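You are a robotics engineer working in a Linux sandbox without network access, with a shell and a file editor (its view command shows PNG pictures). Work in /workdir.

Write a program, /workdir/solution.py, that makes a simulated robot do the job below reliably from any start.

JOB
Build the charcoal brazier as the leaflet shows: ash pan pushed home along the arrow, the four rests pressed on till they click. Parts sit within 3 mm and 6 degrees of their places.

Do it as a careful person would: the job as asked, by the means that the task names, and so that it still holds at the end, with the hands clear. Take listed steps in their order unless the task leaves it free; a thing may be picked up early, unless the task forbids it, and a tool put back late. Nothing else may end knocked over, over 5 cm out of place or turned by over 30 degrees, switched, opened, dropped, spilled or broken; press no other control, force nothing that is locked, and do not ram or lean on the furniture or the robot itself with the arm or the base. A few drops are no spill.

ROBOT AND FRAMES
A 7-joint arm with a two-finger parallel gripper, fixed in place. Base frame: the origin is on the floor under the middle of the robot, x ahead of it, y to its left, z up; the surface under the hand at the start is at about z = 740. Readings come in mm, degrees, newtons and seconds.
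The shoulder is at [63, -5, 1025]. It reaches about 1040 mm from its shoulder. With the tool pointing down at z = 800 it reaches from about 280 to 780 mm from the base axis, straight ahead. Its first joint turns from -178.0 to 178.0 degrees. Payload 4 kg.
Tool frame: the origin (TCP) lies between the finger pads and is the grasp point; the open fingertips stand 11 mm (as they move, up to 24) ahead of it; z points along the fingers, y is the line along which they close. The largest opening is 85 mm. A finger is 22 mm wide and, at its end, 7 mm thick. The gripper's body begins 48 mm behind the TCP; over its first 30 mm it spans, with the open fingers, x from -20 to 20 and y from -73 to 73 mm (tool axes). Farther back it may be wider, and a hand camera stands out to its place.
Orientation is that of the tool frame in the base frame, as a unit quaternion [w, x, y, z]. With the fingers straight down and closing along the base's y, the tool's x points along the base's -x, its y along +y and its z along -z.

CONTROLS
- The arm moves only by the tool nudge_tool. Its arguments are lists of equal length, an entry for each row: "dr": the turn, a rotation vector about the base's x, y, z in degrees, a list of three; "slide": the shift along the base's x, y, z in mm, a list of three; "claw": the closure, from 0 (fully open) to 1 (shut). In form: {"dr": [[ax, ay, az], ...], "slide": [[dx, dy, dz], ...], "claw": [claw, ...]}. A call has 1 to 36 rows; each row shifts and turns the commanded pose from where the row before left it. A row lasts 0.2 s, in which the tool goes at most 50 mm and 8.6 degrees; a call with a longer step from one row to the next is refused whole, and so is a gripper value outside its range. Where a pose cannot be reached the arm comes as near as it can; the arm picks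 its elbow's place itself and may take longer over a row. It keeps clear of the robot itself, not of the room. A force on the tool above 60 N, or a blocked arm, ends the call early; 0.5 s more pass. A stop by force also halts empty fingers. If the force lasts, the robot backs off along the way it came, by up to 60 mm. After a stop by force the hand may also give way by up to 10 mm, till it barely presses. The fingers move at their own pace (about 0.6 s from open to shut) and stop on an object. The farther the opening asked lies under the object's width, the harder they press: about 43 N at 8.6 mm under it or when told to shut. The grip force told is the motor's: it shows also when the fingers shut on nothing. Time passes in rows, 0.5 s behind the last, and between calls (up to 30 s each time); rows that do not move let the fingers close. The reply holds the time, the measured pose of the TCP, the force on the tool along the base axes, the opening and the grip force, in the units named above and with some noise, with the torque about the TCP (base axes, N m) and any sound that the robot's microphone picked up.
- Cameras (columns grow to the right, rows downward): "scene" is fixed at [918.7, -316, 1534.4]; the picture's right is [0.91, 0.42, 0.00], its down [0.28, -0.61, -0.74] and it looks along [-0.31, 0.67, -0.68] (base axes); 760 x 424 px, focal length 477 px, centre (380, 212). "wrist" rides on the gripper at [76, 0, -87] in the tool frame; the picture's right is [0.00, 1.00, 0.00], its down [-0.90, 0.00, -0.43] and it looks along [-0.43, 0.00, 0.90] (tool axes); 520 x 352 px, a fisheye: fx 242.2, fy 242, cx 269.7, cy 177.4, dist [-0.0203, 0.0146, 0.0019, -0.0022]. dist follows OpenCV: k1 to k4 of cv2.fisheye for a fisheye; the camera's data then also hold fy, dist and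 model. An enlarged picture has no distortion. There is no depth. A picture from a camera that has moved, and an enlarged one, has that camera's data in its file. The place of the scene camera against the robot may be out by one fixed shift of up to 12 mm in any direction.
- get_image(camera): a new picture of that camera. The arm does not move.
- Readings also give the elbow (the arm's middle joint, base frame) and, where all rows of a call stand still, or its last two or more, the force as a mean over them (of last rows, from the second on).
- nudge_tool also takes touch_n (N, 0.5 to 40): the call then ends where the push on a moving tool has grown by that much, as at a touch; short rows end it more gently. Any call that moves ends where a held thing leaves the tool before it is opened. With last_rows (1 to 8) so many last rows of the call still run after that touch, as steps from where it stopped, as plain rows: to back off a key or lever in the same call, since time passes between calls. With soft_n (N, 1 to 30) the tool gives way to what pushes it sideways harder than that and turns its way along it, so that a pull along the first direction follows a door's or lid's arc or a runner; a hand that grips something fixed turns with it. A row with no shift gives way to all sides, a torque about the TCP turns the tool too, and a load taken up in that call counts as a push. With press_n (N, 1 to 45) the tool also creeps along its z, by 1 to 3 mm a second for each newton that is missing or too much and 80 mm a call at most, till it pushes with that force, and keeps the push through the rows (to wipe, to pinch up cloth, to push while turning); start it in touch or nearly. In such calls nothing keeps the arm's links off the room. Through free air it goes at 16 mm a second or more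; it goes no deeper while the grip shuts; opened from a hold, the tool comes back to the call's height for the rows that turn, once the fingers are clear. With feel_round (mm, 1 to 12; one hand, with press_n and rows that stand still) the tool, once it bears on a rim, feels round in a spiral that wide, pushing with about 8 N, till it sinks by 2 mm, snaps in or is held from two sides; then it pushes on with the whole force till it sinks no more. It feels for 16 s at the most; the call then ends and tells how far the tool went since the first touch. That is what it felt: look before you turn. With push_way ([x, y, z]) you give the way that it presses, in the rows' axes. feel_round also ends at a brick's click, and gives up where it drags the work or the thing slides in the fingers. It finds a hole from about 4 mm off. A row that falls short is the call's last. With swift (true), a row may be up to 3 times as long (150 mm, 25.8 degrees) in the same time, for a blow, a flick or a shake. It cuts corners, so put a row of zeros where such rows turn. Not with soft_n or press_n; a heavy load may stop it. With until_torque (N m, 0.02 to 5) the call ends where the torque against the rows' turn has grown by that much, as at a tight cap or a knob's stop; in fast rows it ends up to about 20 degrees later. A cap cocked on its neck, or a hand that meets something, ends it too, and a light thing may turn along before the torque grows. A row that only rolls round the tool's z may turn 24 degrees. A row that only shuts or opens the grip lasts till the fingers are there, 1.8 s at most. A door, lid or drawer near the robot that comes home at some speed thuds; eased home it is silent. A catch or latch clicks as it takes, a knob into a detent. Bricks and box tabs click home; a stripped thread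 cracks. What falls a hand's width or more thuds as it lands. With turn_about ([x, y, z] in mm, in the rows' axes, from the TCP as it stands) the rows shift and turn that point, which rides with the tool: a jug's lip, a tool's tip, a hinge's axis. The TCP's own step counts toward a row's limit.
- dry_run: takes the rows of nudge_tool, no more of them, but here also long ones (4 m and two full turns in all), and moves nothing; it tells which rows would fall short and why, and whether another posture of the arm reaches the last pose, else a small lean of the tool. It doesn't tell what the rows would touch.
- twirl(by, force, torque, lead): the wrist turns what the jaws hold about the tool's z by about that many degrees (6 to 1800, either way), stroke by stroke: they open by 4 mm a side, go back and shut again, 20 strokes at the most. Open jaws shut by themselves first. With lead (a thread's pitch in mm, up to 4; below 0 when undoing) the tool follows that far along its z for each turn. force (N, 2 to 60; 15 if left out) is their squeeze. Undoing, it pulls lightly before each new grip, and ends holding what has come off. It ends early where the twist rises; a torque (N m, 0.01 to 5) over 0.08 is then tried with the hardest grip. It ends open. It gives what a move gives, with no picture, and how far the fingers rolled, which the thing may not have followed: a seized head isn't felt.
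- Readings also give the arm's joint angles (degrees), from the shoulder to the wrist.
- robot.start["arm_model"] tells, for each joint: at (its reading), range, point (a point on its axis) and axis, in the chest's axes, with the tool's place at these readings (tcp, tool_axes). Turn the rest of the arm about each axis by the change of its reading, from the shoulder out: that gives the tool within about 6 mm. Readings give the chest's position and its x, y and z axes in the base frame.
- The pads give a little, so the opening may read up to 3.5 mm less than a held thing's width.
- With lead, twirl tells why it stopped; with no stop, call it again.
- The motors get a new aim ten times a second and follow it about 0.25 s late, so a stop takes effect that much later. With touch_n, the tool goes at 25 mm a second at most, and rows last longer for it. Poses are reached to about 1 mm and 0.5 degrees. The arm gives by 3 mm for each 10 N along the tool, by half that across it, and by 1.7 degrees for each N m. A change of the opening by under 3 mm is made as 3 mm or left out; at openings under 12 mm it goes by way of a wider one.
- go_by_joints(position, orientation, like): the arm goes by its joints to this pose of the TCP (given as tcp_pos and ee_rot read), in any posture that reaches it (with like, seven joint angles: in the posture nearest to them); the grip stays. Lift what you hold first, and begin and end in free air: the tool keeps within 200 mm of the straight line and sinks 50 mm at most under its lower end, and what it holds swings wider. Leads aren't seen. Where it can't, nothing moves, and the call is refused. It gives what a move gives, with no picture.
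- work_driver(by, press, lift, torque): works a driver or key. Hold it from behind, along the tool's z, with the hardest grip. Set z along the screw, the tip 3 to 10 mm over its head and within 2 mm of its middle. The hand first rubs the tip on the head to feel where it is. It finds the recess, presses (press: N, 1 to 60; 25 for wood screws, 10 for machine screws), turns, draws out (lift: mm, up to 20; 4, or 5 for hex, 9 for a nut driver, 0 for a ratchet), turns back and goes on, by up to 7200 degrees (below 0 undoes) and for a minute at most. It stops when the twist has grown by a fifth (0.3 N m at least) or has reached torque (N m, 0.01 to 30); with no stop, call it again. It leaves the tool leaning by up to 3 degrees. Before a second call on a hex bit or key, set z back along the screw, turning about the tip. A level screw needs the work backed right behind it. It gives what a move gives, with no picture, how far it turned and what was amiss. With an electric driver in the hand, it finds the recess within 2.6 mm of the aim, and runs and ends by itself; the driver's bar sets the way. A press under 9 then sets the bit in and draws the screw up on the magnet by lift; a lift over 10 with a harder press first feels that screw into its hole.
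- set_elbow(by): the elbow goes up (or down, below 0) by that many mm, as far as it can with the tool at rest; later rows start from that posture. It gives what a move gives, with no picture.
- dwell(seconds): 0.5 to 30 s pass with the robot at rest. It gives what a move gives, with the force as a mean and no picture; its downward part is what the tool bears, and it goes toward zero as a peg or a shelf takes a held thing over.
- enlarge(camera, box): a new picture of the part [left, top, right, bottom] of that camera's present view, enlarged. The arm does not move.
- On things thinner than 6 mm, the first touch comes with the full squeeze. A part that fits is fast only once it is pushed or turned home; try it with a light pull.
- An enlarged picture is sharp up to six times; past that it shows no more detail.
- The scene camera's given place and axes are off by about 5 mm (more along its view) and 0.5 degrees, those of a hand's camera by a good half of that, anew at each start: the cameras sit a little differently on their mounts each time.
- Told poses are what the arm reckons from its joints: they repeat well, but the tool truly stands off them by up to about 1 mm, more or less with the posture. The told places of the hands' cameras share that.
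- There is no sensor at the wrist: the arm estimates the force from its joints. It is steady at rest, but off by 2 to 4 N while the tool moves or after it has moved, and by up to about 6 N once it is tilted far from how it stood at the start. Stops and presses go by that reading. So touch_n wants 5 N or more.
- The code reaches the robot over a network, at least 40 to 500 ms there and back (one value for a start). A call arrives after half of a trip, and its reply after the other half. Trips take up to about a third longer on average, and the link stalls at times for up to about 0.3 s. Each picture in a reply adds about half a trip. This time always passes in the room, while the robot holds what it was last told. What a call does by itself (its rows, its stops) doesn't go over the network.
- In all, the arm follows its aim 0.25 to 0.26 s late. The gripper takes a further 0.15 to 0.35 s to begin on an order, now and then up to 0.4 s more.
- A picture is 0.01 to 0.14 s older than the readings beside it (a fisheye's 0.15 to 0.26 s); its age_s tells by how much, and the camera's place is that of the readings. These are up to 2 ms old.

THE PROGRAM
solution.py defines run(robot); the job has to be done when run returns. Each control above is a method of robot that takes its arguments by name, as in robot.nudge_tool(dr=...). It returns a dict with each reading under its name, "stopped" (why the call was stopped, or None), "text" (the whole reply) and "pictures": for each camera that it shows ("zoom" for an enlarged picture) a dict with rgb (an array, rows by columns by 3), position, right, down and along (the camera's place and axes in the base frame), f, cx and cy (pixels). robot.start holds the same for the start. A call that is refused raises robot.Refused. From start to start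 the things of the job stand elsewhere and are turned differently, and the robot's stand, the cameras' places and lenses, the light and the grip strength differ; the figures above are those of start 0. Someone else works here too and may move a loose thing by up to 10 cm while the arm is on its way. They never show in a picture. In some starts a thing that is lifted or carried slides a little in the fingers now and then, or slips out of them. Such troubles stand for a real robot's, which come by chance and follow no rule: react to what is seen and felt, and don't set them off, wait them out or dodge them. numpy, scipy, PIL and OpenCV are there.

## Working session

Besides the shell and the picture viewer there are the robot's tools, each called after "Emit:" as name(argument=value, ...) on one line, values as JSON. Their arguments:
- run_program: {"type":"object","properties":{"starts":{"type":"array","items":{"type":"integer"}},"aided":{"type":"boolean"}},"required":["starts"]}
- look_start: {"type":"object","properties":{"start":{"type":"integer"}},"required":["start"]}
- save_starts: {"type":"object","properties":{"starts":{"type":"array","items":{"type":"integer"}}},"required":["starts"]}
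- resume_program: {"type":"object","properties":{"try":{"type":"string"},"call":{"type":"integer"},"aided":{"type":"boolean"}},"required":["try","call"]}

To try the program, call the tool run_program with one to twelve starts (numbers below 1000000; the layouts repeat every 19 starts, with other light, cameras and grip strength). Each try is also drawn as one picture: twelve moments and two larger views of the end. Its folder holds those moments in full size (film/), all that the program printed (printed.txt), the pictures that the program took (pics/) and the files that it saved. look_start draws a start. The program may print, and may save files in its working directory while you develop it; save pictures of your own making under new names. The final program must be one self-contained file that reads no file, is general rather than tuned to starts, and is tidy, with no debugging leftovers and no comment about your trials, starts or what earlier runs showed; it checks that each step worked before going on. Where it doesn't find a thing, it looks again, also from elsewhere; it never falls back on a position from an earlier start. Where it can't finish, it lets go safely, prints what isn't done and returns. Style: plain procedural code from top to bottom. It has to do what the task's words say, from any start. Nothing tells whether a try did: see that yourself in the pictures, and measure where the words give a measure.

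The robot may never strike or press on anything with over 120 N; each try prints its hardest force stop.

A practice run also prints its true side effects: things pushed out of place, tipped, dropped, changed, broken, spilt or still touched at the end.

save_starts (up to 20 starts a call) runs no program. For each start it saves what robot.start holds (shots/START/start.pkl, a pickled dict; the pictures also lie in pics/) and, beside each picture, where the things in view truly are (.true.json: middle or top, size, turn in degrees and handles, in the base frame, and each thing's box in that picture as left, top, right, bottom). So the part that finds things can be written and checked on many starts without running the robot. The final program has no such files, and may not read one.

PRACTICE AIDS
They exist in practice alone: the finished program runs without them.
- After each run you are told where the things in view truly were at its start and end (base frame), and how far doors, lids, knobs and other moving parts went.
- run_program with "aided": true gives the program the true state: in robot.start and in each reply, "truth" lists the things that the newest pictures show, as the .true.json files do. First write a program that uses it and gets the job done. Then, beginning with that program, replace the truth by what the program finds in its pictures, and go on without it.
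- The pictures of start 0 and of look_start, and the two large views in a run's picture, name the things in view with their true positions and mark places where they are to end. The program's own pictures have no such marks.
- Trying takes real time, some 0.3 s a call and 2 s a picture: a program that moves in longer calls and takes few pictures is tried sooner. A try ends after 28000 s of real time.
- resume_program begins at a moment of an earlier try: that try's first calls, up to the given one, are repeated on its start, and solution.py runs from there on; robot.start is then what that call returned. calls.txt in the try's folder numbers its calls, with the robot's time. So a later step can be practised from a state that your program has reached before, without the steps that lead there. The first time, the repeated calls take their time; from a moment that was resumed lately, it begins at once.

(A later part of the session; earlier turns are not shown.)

```bash
cd /workdir && ls dev && wc -l dev/p*.py && cat dev/p0_head.py dev/p1_geom.py
```

```text
P.pkl
dims1.py
dims2.py
dims3.py
drops.py
ed.py
exp1.py
exp1b.py
exp2b.py
exp3b.py
exp4.py
exp5.py
exp6.py
exp7.py
explib.py
fitdims.py
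grip.pkl
grip.py
lay.py
leaf.py
lg.sh
lib.py
lying.pkl
mk.sh
mock.py
mont.py
old_geom.py
old_motion.py
p0_head.py
p1_geom.py
p2_parts.py
p3_vision.py
p4_motion.py
p5_look.py
p6_plan.py
p7_job.py
resume.py
sab.py
shots0.pkl
shots8.pkl
stock_0.pkl
stock_1.pkl
stock_10.pkl
stock_11.pkl
stock_12.pkl
stock_13.pkl
stock_14.pkl
stock_15.pkl
stock_2.pkl
stock_3.pkl
stock_4.pkl
stock_5.pkl
stock_7.pkl
stock_9.pkl
sum.sh
t_cal.py
t_dbg.py
t_loc.py
t_pan.py
t_red.py
t_rests.py
t_search.py
t_stock.py
t_top.py
t_work.py
tri.py
trims.pkl
v_loc.py
wrap.py
   37 dev/p0_head.py
  210 dev/p1_geom.py
  269 dev/p2_parts.py
  313 dev/p3_vision.py
  202 dev/p4_motion.py
  262 dev/p5_look.py
  244 dev/p6_plan.py
  400 dev/p7_job.py
 1937 total
"""Builds the charcoal brazier in the order of its leaflet.

The hand camera finds the parts by their edges and colours. Each part is looked at before it is
gripped, measured again in the fingers, lowered into its place with a force guard, and checked there.
Lengths are in mm and angles in degrees. A part's origin lies under its middle; the frame's arrow
points along its +y.
"""
from functools import lru_cache
from itertools import product
from types import SimpleNamespace

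import cv2
import numpy as np
from scipy.spatial import ConvexHull
from scipy.spatial.transform import Rotation

TABLE = 740.0
SHOULDER = np.array([60.0, 0.0, 1025.0])
WRIST = 309.5       # from the TCP back to the wrist joint
UPPER_ARM, FOREARM = 421.0, 314.0
REACH = 715.0       # from the shoulder to the wrist joint
ROW_TIME = 0.2
GRID = 3.0          # cell of the top views that are searched for parts
WHOLE_TABLE = (520, 170), (740, 980)    # middle and half size of the area that is searched

S = SimpleNamespace()   # what is known about the robot and the things on the table


class Thing(SimpleNamespace):
    """A thing on the table. No two are the same, even if they look it."""
    __eq__, __ne__, __hash__ = object.__eq__, object.__ne__, object.__hash__


class Trouble(Exception):
    """A step has not gone as planned."""


# ---------------------------------------------------------------- poses (4 x 4 matrices, mm and degrees)

def unit(v):
    v = np.asarray(v, float)
    return v / (np.linalg.norm(v, axis=-1, keepdims=True) + 1e-12)


def pose(p=(0, 0, 0), turn=(0, 0, 0)):
    T = np.eye(4)
    T[:3, :3] = Rotation.from_rotvec(np.asarray(turn, float), degrees=True).as_matrix()
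    T[:3, 3] = p
    return T


def flat(x, y, z, yaw=0.0):
    return pose((x, y, z), (0, 0, yaw))


def from_axes(p, x, y, z):
    T = np.eye(4)
    T[:3] = np.column_stack([x, y, z, p])
    return T


def inv(T):
    return np.linalg.inv(T)


def put(T, p):
    return np.asarray(p, float) @ T[:3, :3].T + T[:3, 3]


def shifted(T, d):
    T = T.copy()
    T[:3, 3] += d
    return T


def raised(T, height):
    return shifted(T, (0, 0, height))


def turn_of(T):
    return Rotation.from_matrix(T[:3, :3]).as_rotvec(degrees=True)


def yaw_of(T):
    return np.degrees(np.arctan2(T[1, 0] - T[0, 1], T[0, 0] + T[1, 1]))


def tilt_of(T):
    return np.degrees(np.arccos(np.clip(T[2, 2], -1, 1)))


def apart(A, B):
    """Distance and angle between two poses."""
    D = inv(A) @ B
    return np.linalg.norm(D[:3, 3]), np.linalg.norm(turn_of(D))


def wrap(a, period=360.0):
    return (a + period / 2) % period - period / 2


def heading(a):
    return np.array([np.cos(np.radians(a)), np.sin(np.radians(a)), 0.0])


def bearing(v):
    return np.degrees(np.arctan2(v[..., 1], v[..., 0]))


def ramp(v, zero, one):
    return np.clip((v - zero) / (one - zero), 0, 1)


# ---------------------------------------------------------------- shapes: edges to match, colours, convex solids

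def box(xs, ys, zs):
    return np.array([(x, y, z) for x in xs for y in ys for z in zs], float)


def rect(xs, ys, z):
    return np.array([(xs[0], ys[0], z), (xs[1], ys[0], z), (xs[1], ys[1], z), (xs[0], ys[1], z)], float)


def square(half, z):
    return rect((-half, half), (-half, half), z)


def circle(centre, r, axis=2, n=16):
    a = np.arange(n) * 2 * np.pi / n
    return np.asarray(centre, float) + r * np.roll(np.c_[np.cos(a), np.sin(a), 0 * a], axis + 1, 1)


def along(a, b, step):
    """Points spread evenly between a and b."""
    a, b = np.asarray(a, float), np.asarray(b, float)
    n = max(1, int(np.linalg.norm(b - a) / step + 0.4))
    return a + (b - a) * (np.arange(n)[:, None] + 0.5) / n


def around(corners, step):
    return np.vstack([along(a, b, step) for a, b in zip(corners, np.roll(corners, -1, 0))])


def shape():
    none = np.zeros((0, 3))
    return SimpleNamespace(points=none, ways=none, radii=np.zeros(0), paints=[], solids=[], hulls=[], skin=none)


def add_edge(m, points, ways, radius=0.0):
    m.points = np.vstack([m.points, points])
    m.ways = np.vstack([m.ways, np.broadcast_to(unit(ways), points.shape)])
    m.radii = np.r_[m.radii, np.broadcast_to(radius, len(points))]


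def add_line(m, corners, step=4.0):
    for a, b in zip(corners, corners[1:]):
        add_edge(m, along(a, b, step), np.subtract(b, a))


def add_loop(m, corners, step=4.0):
    add_line(m, [*corners, corners[0]], step)


def add_ring(m, centre, r, axis=2, n=16):
    points = circle(centre, r, axis, n)
    add_edge(m, points, np.cross(np.eye(3)[axis], points - centre))


def add_skin(m, points):
    m.skin = np.vstack([m.skin, points])
    m.low, m.high = m.skin.min(0), m.skin.max(0)
    m.bounds, m.middle = box(*zip(m.low, m.high)), (m.low + m.high) / 2


def add_solid(m, *corners):
    """Adds the corners' hull as planes, and points along its edges as the shape's skin."""
    corners = np.vstack(corners).astype(float)
    hull = ConvexHull(corners)
    m.solids.append(np.unique(hull.equations.round(4), axis=0))
    m.hulls.append(corners)
    skin = [corners]
    for face, (ends, others) in enumerate(zip(hull.simplices, hull.neighbors)):
        for k, other in enumerate(others):
            a, b = corners[np.delete(ends, k)]
            if other > face and np.linalg.norm(a - b) > 12 and hull.equations[face, :3] @ hull.equations[other, :3] < 0.99:
                skin.append(along(a, b, 10))
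    add_skin(m, np.vstack(skin))


def add_rod(m, a, b, r, step=2.0):
    for side in (-r, r):
        add_edge(m, along(a, b, step), np.subtract(b, a), side)
    axis = int(np.argmax(abs(np.subtract(b, a))))
    add_solid(m, circle(a, r, axis, 8), circle(b, r, axis, 8))


def add_slab(m, xs, ys, zs, step=4.0):
    for z in zs:
        add_loop(m, rect(xs, ys, z), step)
    add_solid(m, box(xs, ys, zs))


def add_paint(m, what, weight, points):
    """Marks points that show a colour (or, for a number, an edge at that angle); a weight below 0 means they don't."""
    m.paints.append((what, weight, np.asarray(points, float)))


def add_shape(m, part, T):
    add_edge(m, put(T, part.points), part.ways @ T[:3, :3].T, part.radii)
    m.solids += [planes @ inv(T) for planes in part.solids]
    m.hulls += [put(T, corners) for corners in part.hulls]
    add_skin(m, put(T, part.skin))


def cover(points, eye, solids):
    """How far along its way to the eye each point last comes out of a solid, from 0 (it meets none) to 1."""
    last = np.zeros(len(points))
    for planes in solids:
        a = points @ planes[:, :3].T + planes[:, 3] + 0.25
        b = planes[:, :3] @ eye + planes[:, 3] + 0.25
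        t = a / np.where(abs(a - b) < 1e-9, 1e-9, a - b)
        enter = np.where(a > 0, t, 0).max(1)
        leave = np.where(b > 0, t, 1).min(1)
        last = np.maximum(last, leave * ((enter < leave) & ~((a > 0) & (b > 0)).any(1)))
    return last


def hidden(points, eye, m, T):
    """Which points have a shape at a pose between them and the eye."""
    return cover(put(inv(T), points), put(inv(T), eye), m.solids) > 0


def touching(a, A, b, B, margin):
    """Whether shape a at pose A and shape b at pose B come within about margin of each other."""
    pairs = (a, b, inv(B) @ A), (b, a, inv(A) @ B)
    for m, other, D in pairs:
        bounds = put(D, m.bounds)
        if (bounds.min(0) > other.high + margin).any() or (bounds.max(0) < other.low - margin).any():
            return False
    for m, other, D in pairs:
        points = put(D, m.skin)
        points = points[((points > other.low - margin) & (points < other.high + margin)).all(1)]
        if len(points) and any(((points @ planes[:, :3].T + planes[:, 3]).max(1) < margin).any() for planes in other.solids):
            return True
    return False
```

```bash
cd /workdir && cat dev/p2_*.py
```

```text
# ---------------------------------------------------------------- the things of the job

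QUARTERS = [flat(0, 0, 0, a) for a in (0, 90, 180, 270)]
LEANS = (0, 12, -12, 24, -24, 36, -36)
SLOTS = [flat(0, y, 8) for y in (-60, -20, 20, 60)]
ON_ITS_SIDE = pose((-11, 0, 13), (0, 90, 0))    # the pose of a rest in the axes of a toppled one
ON_ITS_FACE = pose((0, 45, 1), (90, 0, 0))      # the pose of a panel that lies flat, with its middle at the origin
UPSIDE_DOWN = pose((0, 0, 90), (0, 180, 0))     # a wall looks the same like this


def pin_shape():
    m = shape()
    add_rod(m, (0, 0, 110), (0, 0, 122), 3, 1.5)
    add_ring(m, (0, 0, 122.5), 3, 2, 12)
    add_ring(m, (0, 0, 126), 1.4, 2, 10)
    return m


def frame_shape():
    m = shape()
    add_slab(m, (-90, 90), (-90, 90), (12, 18), 5)
    add_loop(m, [(0, -23, 18), (21, -57, 18), (0, -46, 18), (-21, -57, 18)], 2.5)
    add_loop(m, rect((-51, 51), (50, 54), 30))
    for x in (-51.3, -45.3, 45.3, 51.3):
        add_line(m, [(x, -45, 24), (x, 48, 24)])
    for R in QUARTERS:
        add_shape(m, pin_shape(), R @ flat(75, 75, 0))
        add_solid(m, put(R, box((69, 81), (69, 81), (0, 102))), put(R, box((72, 78), (72, 78), (108,))))
        add_solid(m, put(R, box((61, 69), (71, 79), (18, 108))))
        add_solid(m, put(R, box((71, 79), (61, 69), (18, 108))))
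        for x, y in ((81, 69), (81, 81), (69, 81)):
            add_line(m, put(R, [(x, y, 25), (x, y, 100)]), 7)
    add_paint(m, "yellow", 0.5, [(0, -34, 18), (0, -40, 18), (-7, -43, 18), (7, -43, 18)])
    add_paint(m, "dark", 0.3, np.vstack([box((-28, 0, 28), (-10, 10, 30), (18,)), around(square(78, 18), 32)]))
    return m


def panel_shape(front=False):
    """A panel as it shows from above."""
    m = shape()
    for y in (-1, 1):
        add_line(m, [(-68, y, 4), (-68, y, 86), (-64, y, 90), (64, y, 90), (68, y, 86), (68, y, 4)], 3)
    for x, z in ((-68, 86), (-64, 90), (64, 90), (68, 86), (-68, 4), (68, 4)):
        add_line(m, [(x, -0.6, z), (x, 0.6, z)], 0.3)
    add_solid(m, box((-68, 68), (-1, 1), (31 if front else 4, 86)), box((-64, 64), (-1, 1), (31 if front else 0, 90)))
    for x in (-1, 1) if front else ():
        add_solid(m, box((47 * x, 68 * x), (-1, 1), (4, 31)), box((47 * x, 64 * x), (-1, 1), (0,)))
    return m


def face_shape(front):
    """A panel as it shows from the side."""
    m = shape()
    half = [(64, 0, 90), (68, 0, 86), (68, 0, 4), (64, 0, 0)] + [(47, 0, 0), (47, 0, 31)] * front
    add_loop(m, half + [(-x, y, z) for x, y, z in half[::-1]], 3)
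    for x in range(-48, 49, 16) if front else (0,):
        add_ring(m, *(((x, 0, 62.5), 3.7, 1, 8) if front else ((x, 0, 45), 7, 1, 16)))
    add_paint(m, *(("red", 0.3) if front else ("pale", 0.1)), box((-56, -38, 38, 56), (0,), (42, 78)))
    add_skin(m, m.points)
    return m


def rack_shape(full):
    m = shape()
    add_slab(m, (-78, 78), (-74.3, 74.3), (0, 28))
    for slot in SLOTS:
        for x, y, z in box((-74, 74), (-1.85, 1.85), (20,)):
            add_line(m, put(slot, [(x - 4, y, z), (x + 4, y, z)]), 2)
        if full:
            add_shape(m, panel_shape(), slot @ pose(turn=(-1.3 * np.sign(slot[1, 3]), 0, 0)))
    add_paint(m, "wood", -0.3, box((-72, -40, 0, 40, 72), (-68, -40, 0, 40, 68), (28,)))
    add_paint(m, "dark", -0.3, box((-72, 72), (-68, -40, 0, 40, 68), (28,)))
    add_paint(m, "wood", 0.3, around(square(100, 0), 40))
    add_paint(m, "red", 0.4, box((-50, -20, 20, 50), (-62, 62), (78,)))
    return m


def pan_shape():
    m = shape()
    for z in (0, 24):
        add_line(m, [(-44, -48, z), (-44, 76.5, z), (44, 76.5, z), (44, -48, z)])
    add_solid(m, box((-44, 44), (-48, 76.5), (0, 24)))
    add_slab(m, (-53, 53), (-51.7, -49), (0, 35))
    for x in (-53, 53):
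        add_line(m, [(x, -51.7, 0), (x, -51.7, 35)])
    add_rod(m, (0, -62, 19), (0, -74, 19), 12)
    add_ring(m, (0, -76.5, 19), 11, 1)
    add_paint(m, "pale", 0.4, box((-25, 0, 25), (-28, 0, 28, 56), (12,)))
    add_paint(m, "wood", -0.15, box((-5, 5), (-63, -70), (27,)))
    add_paint(m, "pale", -0.3, around(rect((-62, 62), (-64, 94), 12), 40))
    add_paint(m, 90, 0.2, box((-12, 12), (-62, -67, -72), (19,)))
    return m


def bowl_shape():
    m = shape()
    for half, z in ((88, 52), (88, 49), (62, 52), (31, 3)):
        add_loop(m, square(half, z))
    for R in QUARTERS:
        add_ring(m, put(R, (75, 75, 52)), 4.3, 2, 12)
        add_solid(m, put(R, box((62, 88), (-88, 88), (49, 52))))
        add_solid(m, put(R, box((62, 65), (-62, 62), (49,))), put(R, box((39, 42), (-39, 39), (0,))))
    for R in QUARTERS[::2]:
        add_loop(m, put(R, rect((84, 88), (-22, 22), 70)), 2)
        add_solid(m, put(R, box((84, 88), (-22, 22), (52, 70))))
        for x, y, z in put(R, rect((84, 88), (-22, 22), 52)):
            add_line(m, [(x, y, z), (x, y, 70)], 3)
    add_paint(m, "dark", 0.4, np.vstack([around(square(76, 52), 30), around(square(50, 28), 33)]))
    add_paint(m, "dark", -0.3, around(square(108, 52), 36))
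    return m


def grate_shape():
    m = shape()
    add_slab(m, (-38, 38), (-38, 38), (0, 6), 2.5)
    for k in range(-3, 3):
        add_loop(m, rect((11.7 * k + 3, 11.7 * k + 8.7), (-32, 32), 6), 7)
    add_rod(m, (0, 0, 8), (0, 0, 32), 8, 3)
    add_ring(m, (0, 0, 32), 8, 2, 40)
    add_paint(m, "wood", -0.3, box((-30, -10, 10, 30), (-30, -10, 10, 30), (6,)))
    add_paint(m, "wood", 0.3, around(square(52, 0), 26))
    return m


def rest_shape():
    m = shape()
    for r, z, n in ((13, 0, 32), (12.9, 21.3, 40), (4.9, 21.3, 14), (5, 27.6, 16), (2.3, 30.7, 8)):
        add_ring(m, (0, 0, z), r, 2, n)
    add_rod(m, (0, 0, 0), (0, 0, 21.2), 12.9, 4)
    add_rod(m, (0, 0, 21.3), (0, 0, 27.5), 4.9, 3)
    add_paint(m, "yellow", 1.5, circle((0, 0, 22), 7, 2, 12))
    add_paint(m, "yellow", -1.5, circle((0, 0, 22), 18, 2, 16))
    add_paint(m, "wood", 0.3, circle((0, 0, 0), 32, 2, 16))
    return m


def toppled_rest_shape():
    m = shape()
    add_shape(m, rest_shape(), ON_ITS_SIDE)
    add_ring(m, (4.6, 0, 13), 13, 0, 40)
    add_paint(m, "yellow", 1.5, circle((0, 0, 24), 7, 2, 12))
    add_paint(m, "yellow", -1.5, circle((0, 0, 18), 20, 2, 16))
    add_paint(m, "wood", 0.3, circle((0, 0, 0), 36, 2, 16))
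    return m


def griddle_shape():
    m = shape()
    for r, z in ((99, 0), (99, 12), (97, 12)):
        add_ring(m, (0, 0, z), r, 2, 80)
    add_solid(m, circle((0, 0, 0), 99, 2, 32), circle((0, 0, 12), 99, 2, 32))
    for x in (-1, 1):
        add_rod(m, (97.3 * x, -17, 36.3), (97.3 * x, 17, 36.3), 3, 1.5)
        for y in (-22, 22):
            add_rod(m, (94.3 * x, y, 14), (96.7 * x, y, 31), 3)
    add_paint(m, "dark", 0.4, np.vstack([circle((0, 0, 6), r, 2, 12) for r in (20, 55, 85)]))
    add_paint(m, "dark", -0.3, circle((0, 0, 6), 116, 2, 20))
    add_paint(m, "pale", 0.2, box((-97.3, 97.3), (-15, -5, 5, 15), (36,)))
    return m


def leaflet_shape():
    m = shape()
    add_loop(m, [(-210, -96, 2), (210, -96, 2), (210, 38, 265), (-210, 38, 265)], 8)
    add_solid(m, box((-210, 210), (-96, 96), (0,)), box((-210, 210), (38,), (265,)))
    slope = [(0, -96 + 0.506 * z, z) for z in (12, 48, 96, 144)]
    add_paint(m, "pale", 0.5, [np.add(p, (x, 0, 0)) for p in slope for x in (-202, -120, -40, 40, 120, 202)])
    add_paint(m, "pale", -0.3, [np.add(p, (x, 0, 0)) for p in slope[:3] for x in (-220, 220)])
    add_paint(m, "wood", 0.3, along((-210, -108, 0), (210, -108, 0), 40))
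    return m


@lru_cache(None)
def finger_shape(gap):
    """The fingers and their links in the tool's axes, for an opening in whole mm."""
    m = shape()
    g, tip = gap / 2, fingertip(gap)
    for s in (-1, 1):
        add_solid(m, box((-11, 11), (s * g, s * (g + 7)), (tip - 38, tip)))
        add_solid(m, box((-8, 8), (s * (g + 7), s * (g + 12)), (tip - 6,)),
                  box((-13.5, 13.5), (s * (g + 1), s * (g + 24)), (tip - 38, tip - 54)))
        add_solid(m, box((-19.5, 19.5), (s * g, s * (g + 18)), (tip - 46,)), box((-19.5, 19.5), (s * 6, s * 22), (-85,)))
        add_solid(m, box((-13.5, 13.5), (s * (g + 12), s * (g + 30)), (tip - 40, tip - 54)),
                  box((-13.5, 13.5), (s * 52, s * (68 + gap / 12)), (-62, -85)))
    add_solid(m, box((-20, 20), (-30, 30), (-48, -80)))
    return m


@lru_cache(None)
def hand_shape(gap):
    """The fingers with the gripper's body, the camera and the wrist."""
    m = shape()
    add_shape(m, finger_shape(gap), np.eye(4))
    add_solid(m, box((-38, 38), (-42, 42), (-78, -150)))
    add_solid(m, box((64, 96), (-14, 14), (-80, -115)))
    add_solid(m, box((30, 75), (-48, 48), (-140, -180)))
    add_solid(m, circle((0, 0, -150), 48, 2, 8), circle((0, 0, -WRIST - 50), 48, 2, 8))
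    return m


def fingertip(gap):
    """How far the fingertips stand ahead of the TCP."""
    return 24 - 13 * (min(gap, 85) / 85) ** 2.2


PIN = pin_shape()
SHAPES = {"frame": frame_shape(), "rack": rack_shape(False), "wall": panel_shape(), "front": panel_shape(True),
          "pan": pan_shape(), "bowl": bowl_shape(), "grate": grate_shape(), "rest": rest_shape(),
          "toppled rest": toppled_rest_shape(), "griddle": griddle_shape(), "leaflet": leaflet_shape()}
FACES = {"wall": face_shape(False), "front": face_shape(True)}
RESTS = ("rest", "toppled rest")
# The least turn after which a thing looks the same (0: any turn).
PERIOD = {"frame": 360, "rack": 180, "wall": 180, "front": 180, "pan": 360, "bowl": 180, "grate": 180,
          "rest": 0, "toppled rest": 360, "griddle": 180, "leaflet": 360}
# What it takes to believe in a thing: the score of its search, and the share of its edges that show.
LEAST_SCORE = {"frame": 0.3, "rack": 0.4, "pan": 0.7, "bowl": 0.6, "grate": 0.7, "rest": 0.8, "toppled rest": 0.8,
               "griddle": 0.7, "leaflet": 0.7}
LEAST_SHARE = {"frame": 0.35, "rack": 0.25, "wall": 0.25, "front": 0.25, "pan": 0.35, "bowl": 0.35, "grate": 0.35,
               "rest": 0.45, "toppled rest": 0.45, "griddle": 0.35, "leaflet": 0.1}

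# The leaflet's steps: each part with its place on the frame.
STEPS = [("wall", flat(0, 75, 18)), ("wall", flat(-75, 0, 18, 90)), ("wall", flat(75, 0, 18, 90)),
         ("front", flat(0, -75, 18)), ("pan", flat(0, -27, 18)), ("bowl", flat(0, 0, 60)), ("grate", flat(0, 0, 63)),
         *[("rest", R @ flat(75, 75, 112)) for R in QUARTERS], ("griddle", flat(0, 0, 134))]
# The pan is carried from the first of these places to the last, and pushed from there by its knob.
PAN_WAY = [flat(0, y, 21) for y in (-162, -120, -79)]


def tool_at(p, yaw, lean=0.0):
    """Tool pose with the camera's side towards yaw and the fingers down, leaning towards that side."""
    return flat(*p, yaw) @ pose(turn=(0, -lean, 0)) @ np.diag([1.0, -1.0, -1.0, 1.0])


def pinches(p, floor, yaws, width, opening, copies=QUARTERS[:1], leans=LEANS, lifts=True, roll=0.0, cost=0.0):
    """Grips round the point p of a part, with the fingertips no lower than floor."""
    grips = []
    for R, yaw, lean in product(copies, yaws, leans):
        cos, sin, _ = heading(abs(lean))
        depth = (p[2] - floor - 11 * sin) / cos - fingertip(width)
        T = R @ pose(p, (0, roll, 0)) @ tool_at((0, 0, 0), yaw, lean) @ pose((0, 0, depth))
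        grips.append(SimpleNamespace(pose=T, width=width, opening=opening, lean=abs(lean), lifts=lifts,
                                     cost=cost + (lean / 16) ** 2 + 0.4 * (lean < 0)))
    return grips


ANY_WAY = range(0, 360, 30)
PANEL_GRIPS = pinches((0, 0, 75), 60, (0, 180), 2, 22) + [
    grip for x in (-25, 0, 25) for grip in pinches((x, 0, 78), 64, (0, 180), 2, 18, leans=(0, 24, -24, 45, -45), cost=4)]
GRIPS = {"frame": pinches((75, 71, 97), 85, (0, 180), 20, 44, QUARTERS, lifts=False)
                  + pinches((71, 75, 97), 85, (90, 270), 20, 44, QUARTERS, lifts=False),
         "wall": PANEL_GRIPS,
         "front": PANEL_GRIPS,
         "pan": [grip for x in (42.7, -42.7)
                 for grip in pinches((x, -22, 16), 6.5, (90, 270), 3, 22, leans=(0, 8, -8, 16, -16, 26, -26))],
         "bowl": pinches((86, 0, 62), 54, (90, 270), 4, 24, QUARTERS[::2])
                 + pinches((86, 0, 62), 54, (0, 180), 44, 62, QUARTERS[::2], (*LEANS, 46, -46), False),
         "grate": pinches((0, 0, 20), 9, ANY_WAY, 16, 38),
         "rest": pinches((0, 0, 13), 3.5, ANY_WAY, 26, 44) + pinches((0, 0, 15), 8, range(5, 360, 10), 26, 36, cost=2),
         "toppled rest": pinches((0, 0, 13), 3, (0, 180), 26, 44) + pinches((3, 0, 13), 3, (180,), 26, 44, leans=(50,))
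                         + pinches((0, 0, 0), -4, (0, 180), 26, 38, [pose((0, 0, 13), (a, 0, 0)) for a in (-12, 12)], cost=2),
         "griddle": pinches((96.7, 0, 20), 5.5, (90, 270), 6, 24, QUARTERS[::2], roll=2)
                    + pinches((95.4, 0, 27), 15, (0, 180), 50, 68, QUARTERS[::2], (*LEANS, 46, -46), False)}
# Poses of the shut fingers against the pan's knob.
PUSHES = [tool_at((0, -76.5, 17), 90 * side, lean * side) @ pose((-11 * side, 0, -24))
          for lean in (12, 24, 3) for side in (1, -1)]
# Poses of the shut fingers with their front edge on the table, to push a flat panel along y.
SHOVES = [tool_at((0, 0, 0), 90 * side, -4 * side) @ pose((-11 * side, 0, -24)) for side in (1, -1)]
```

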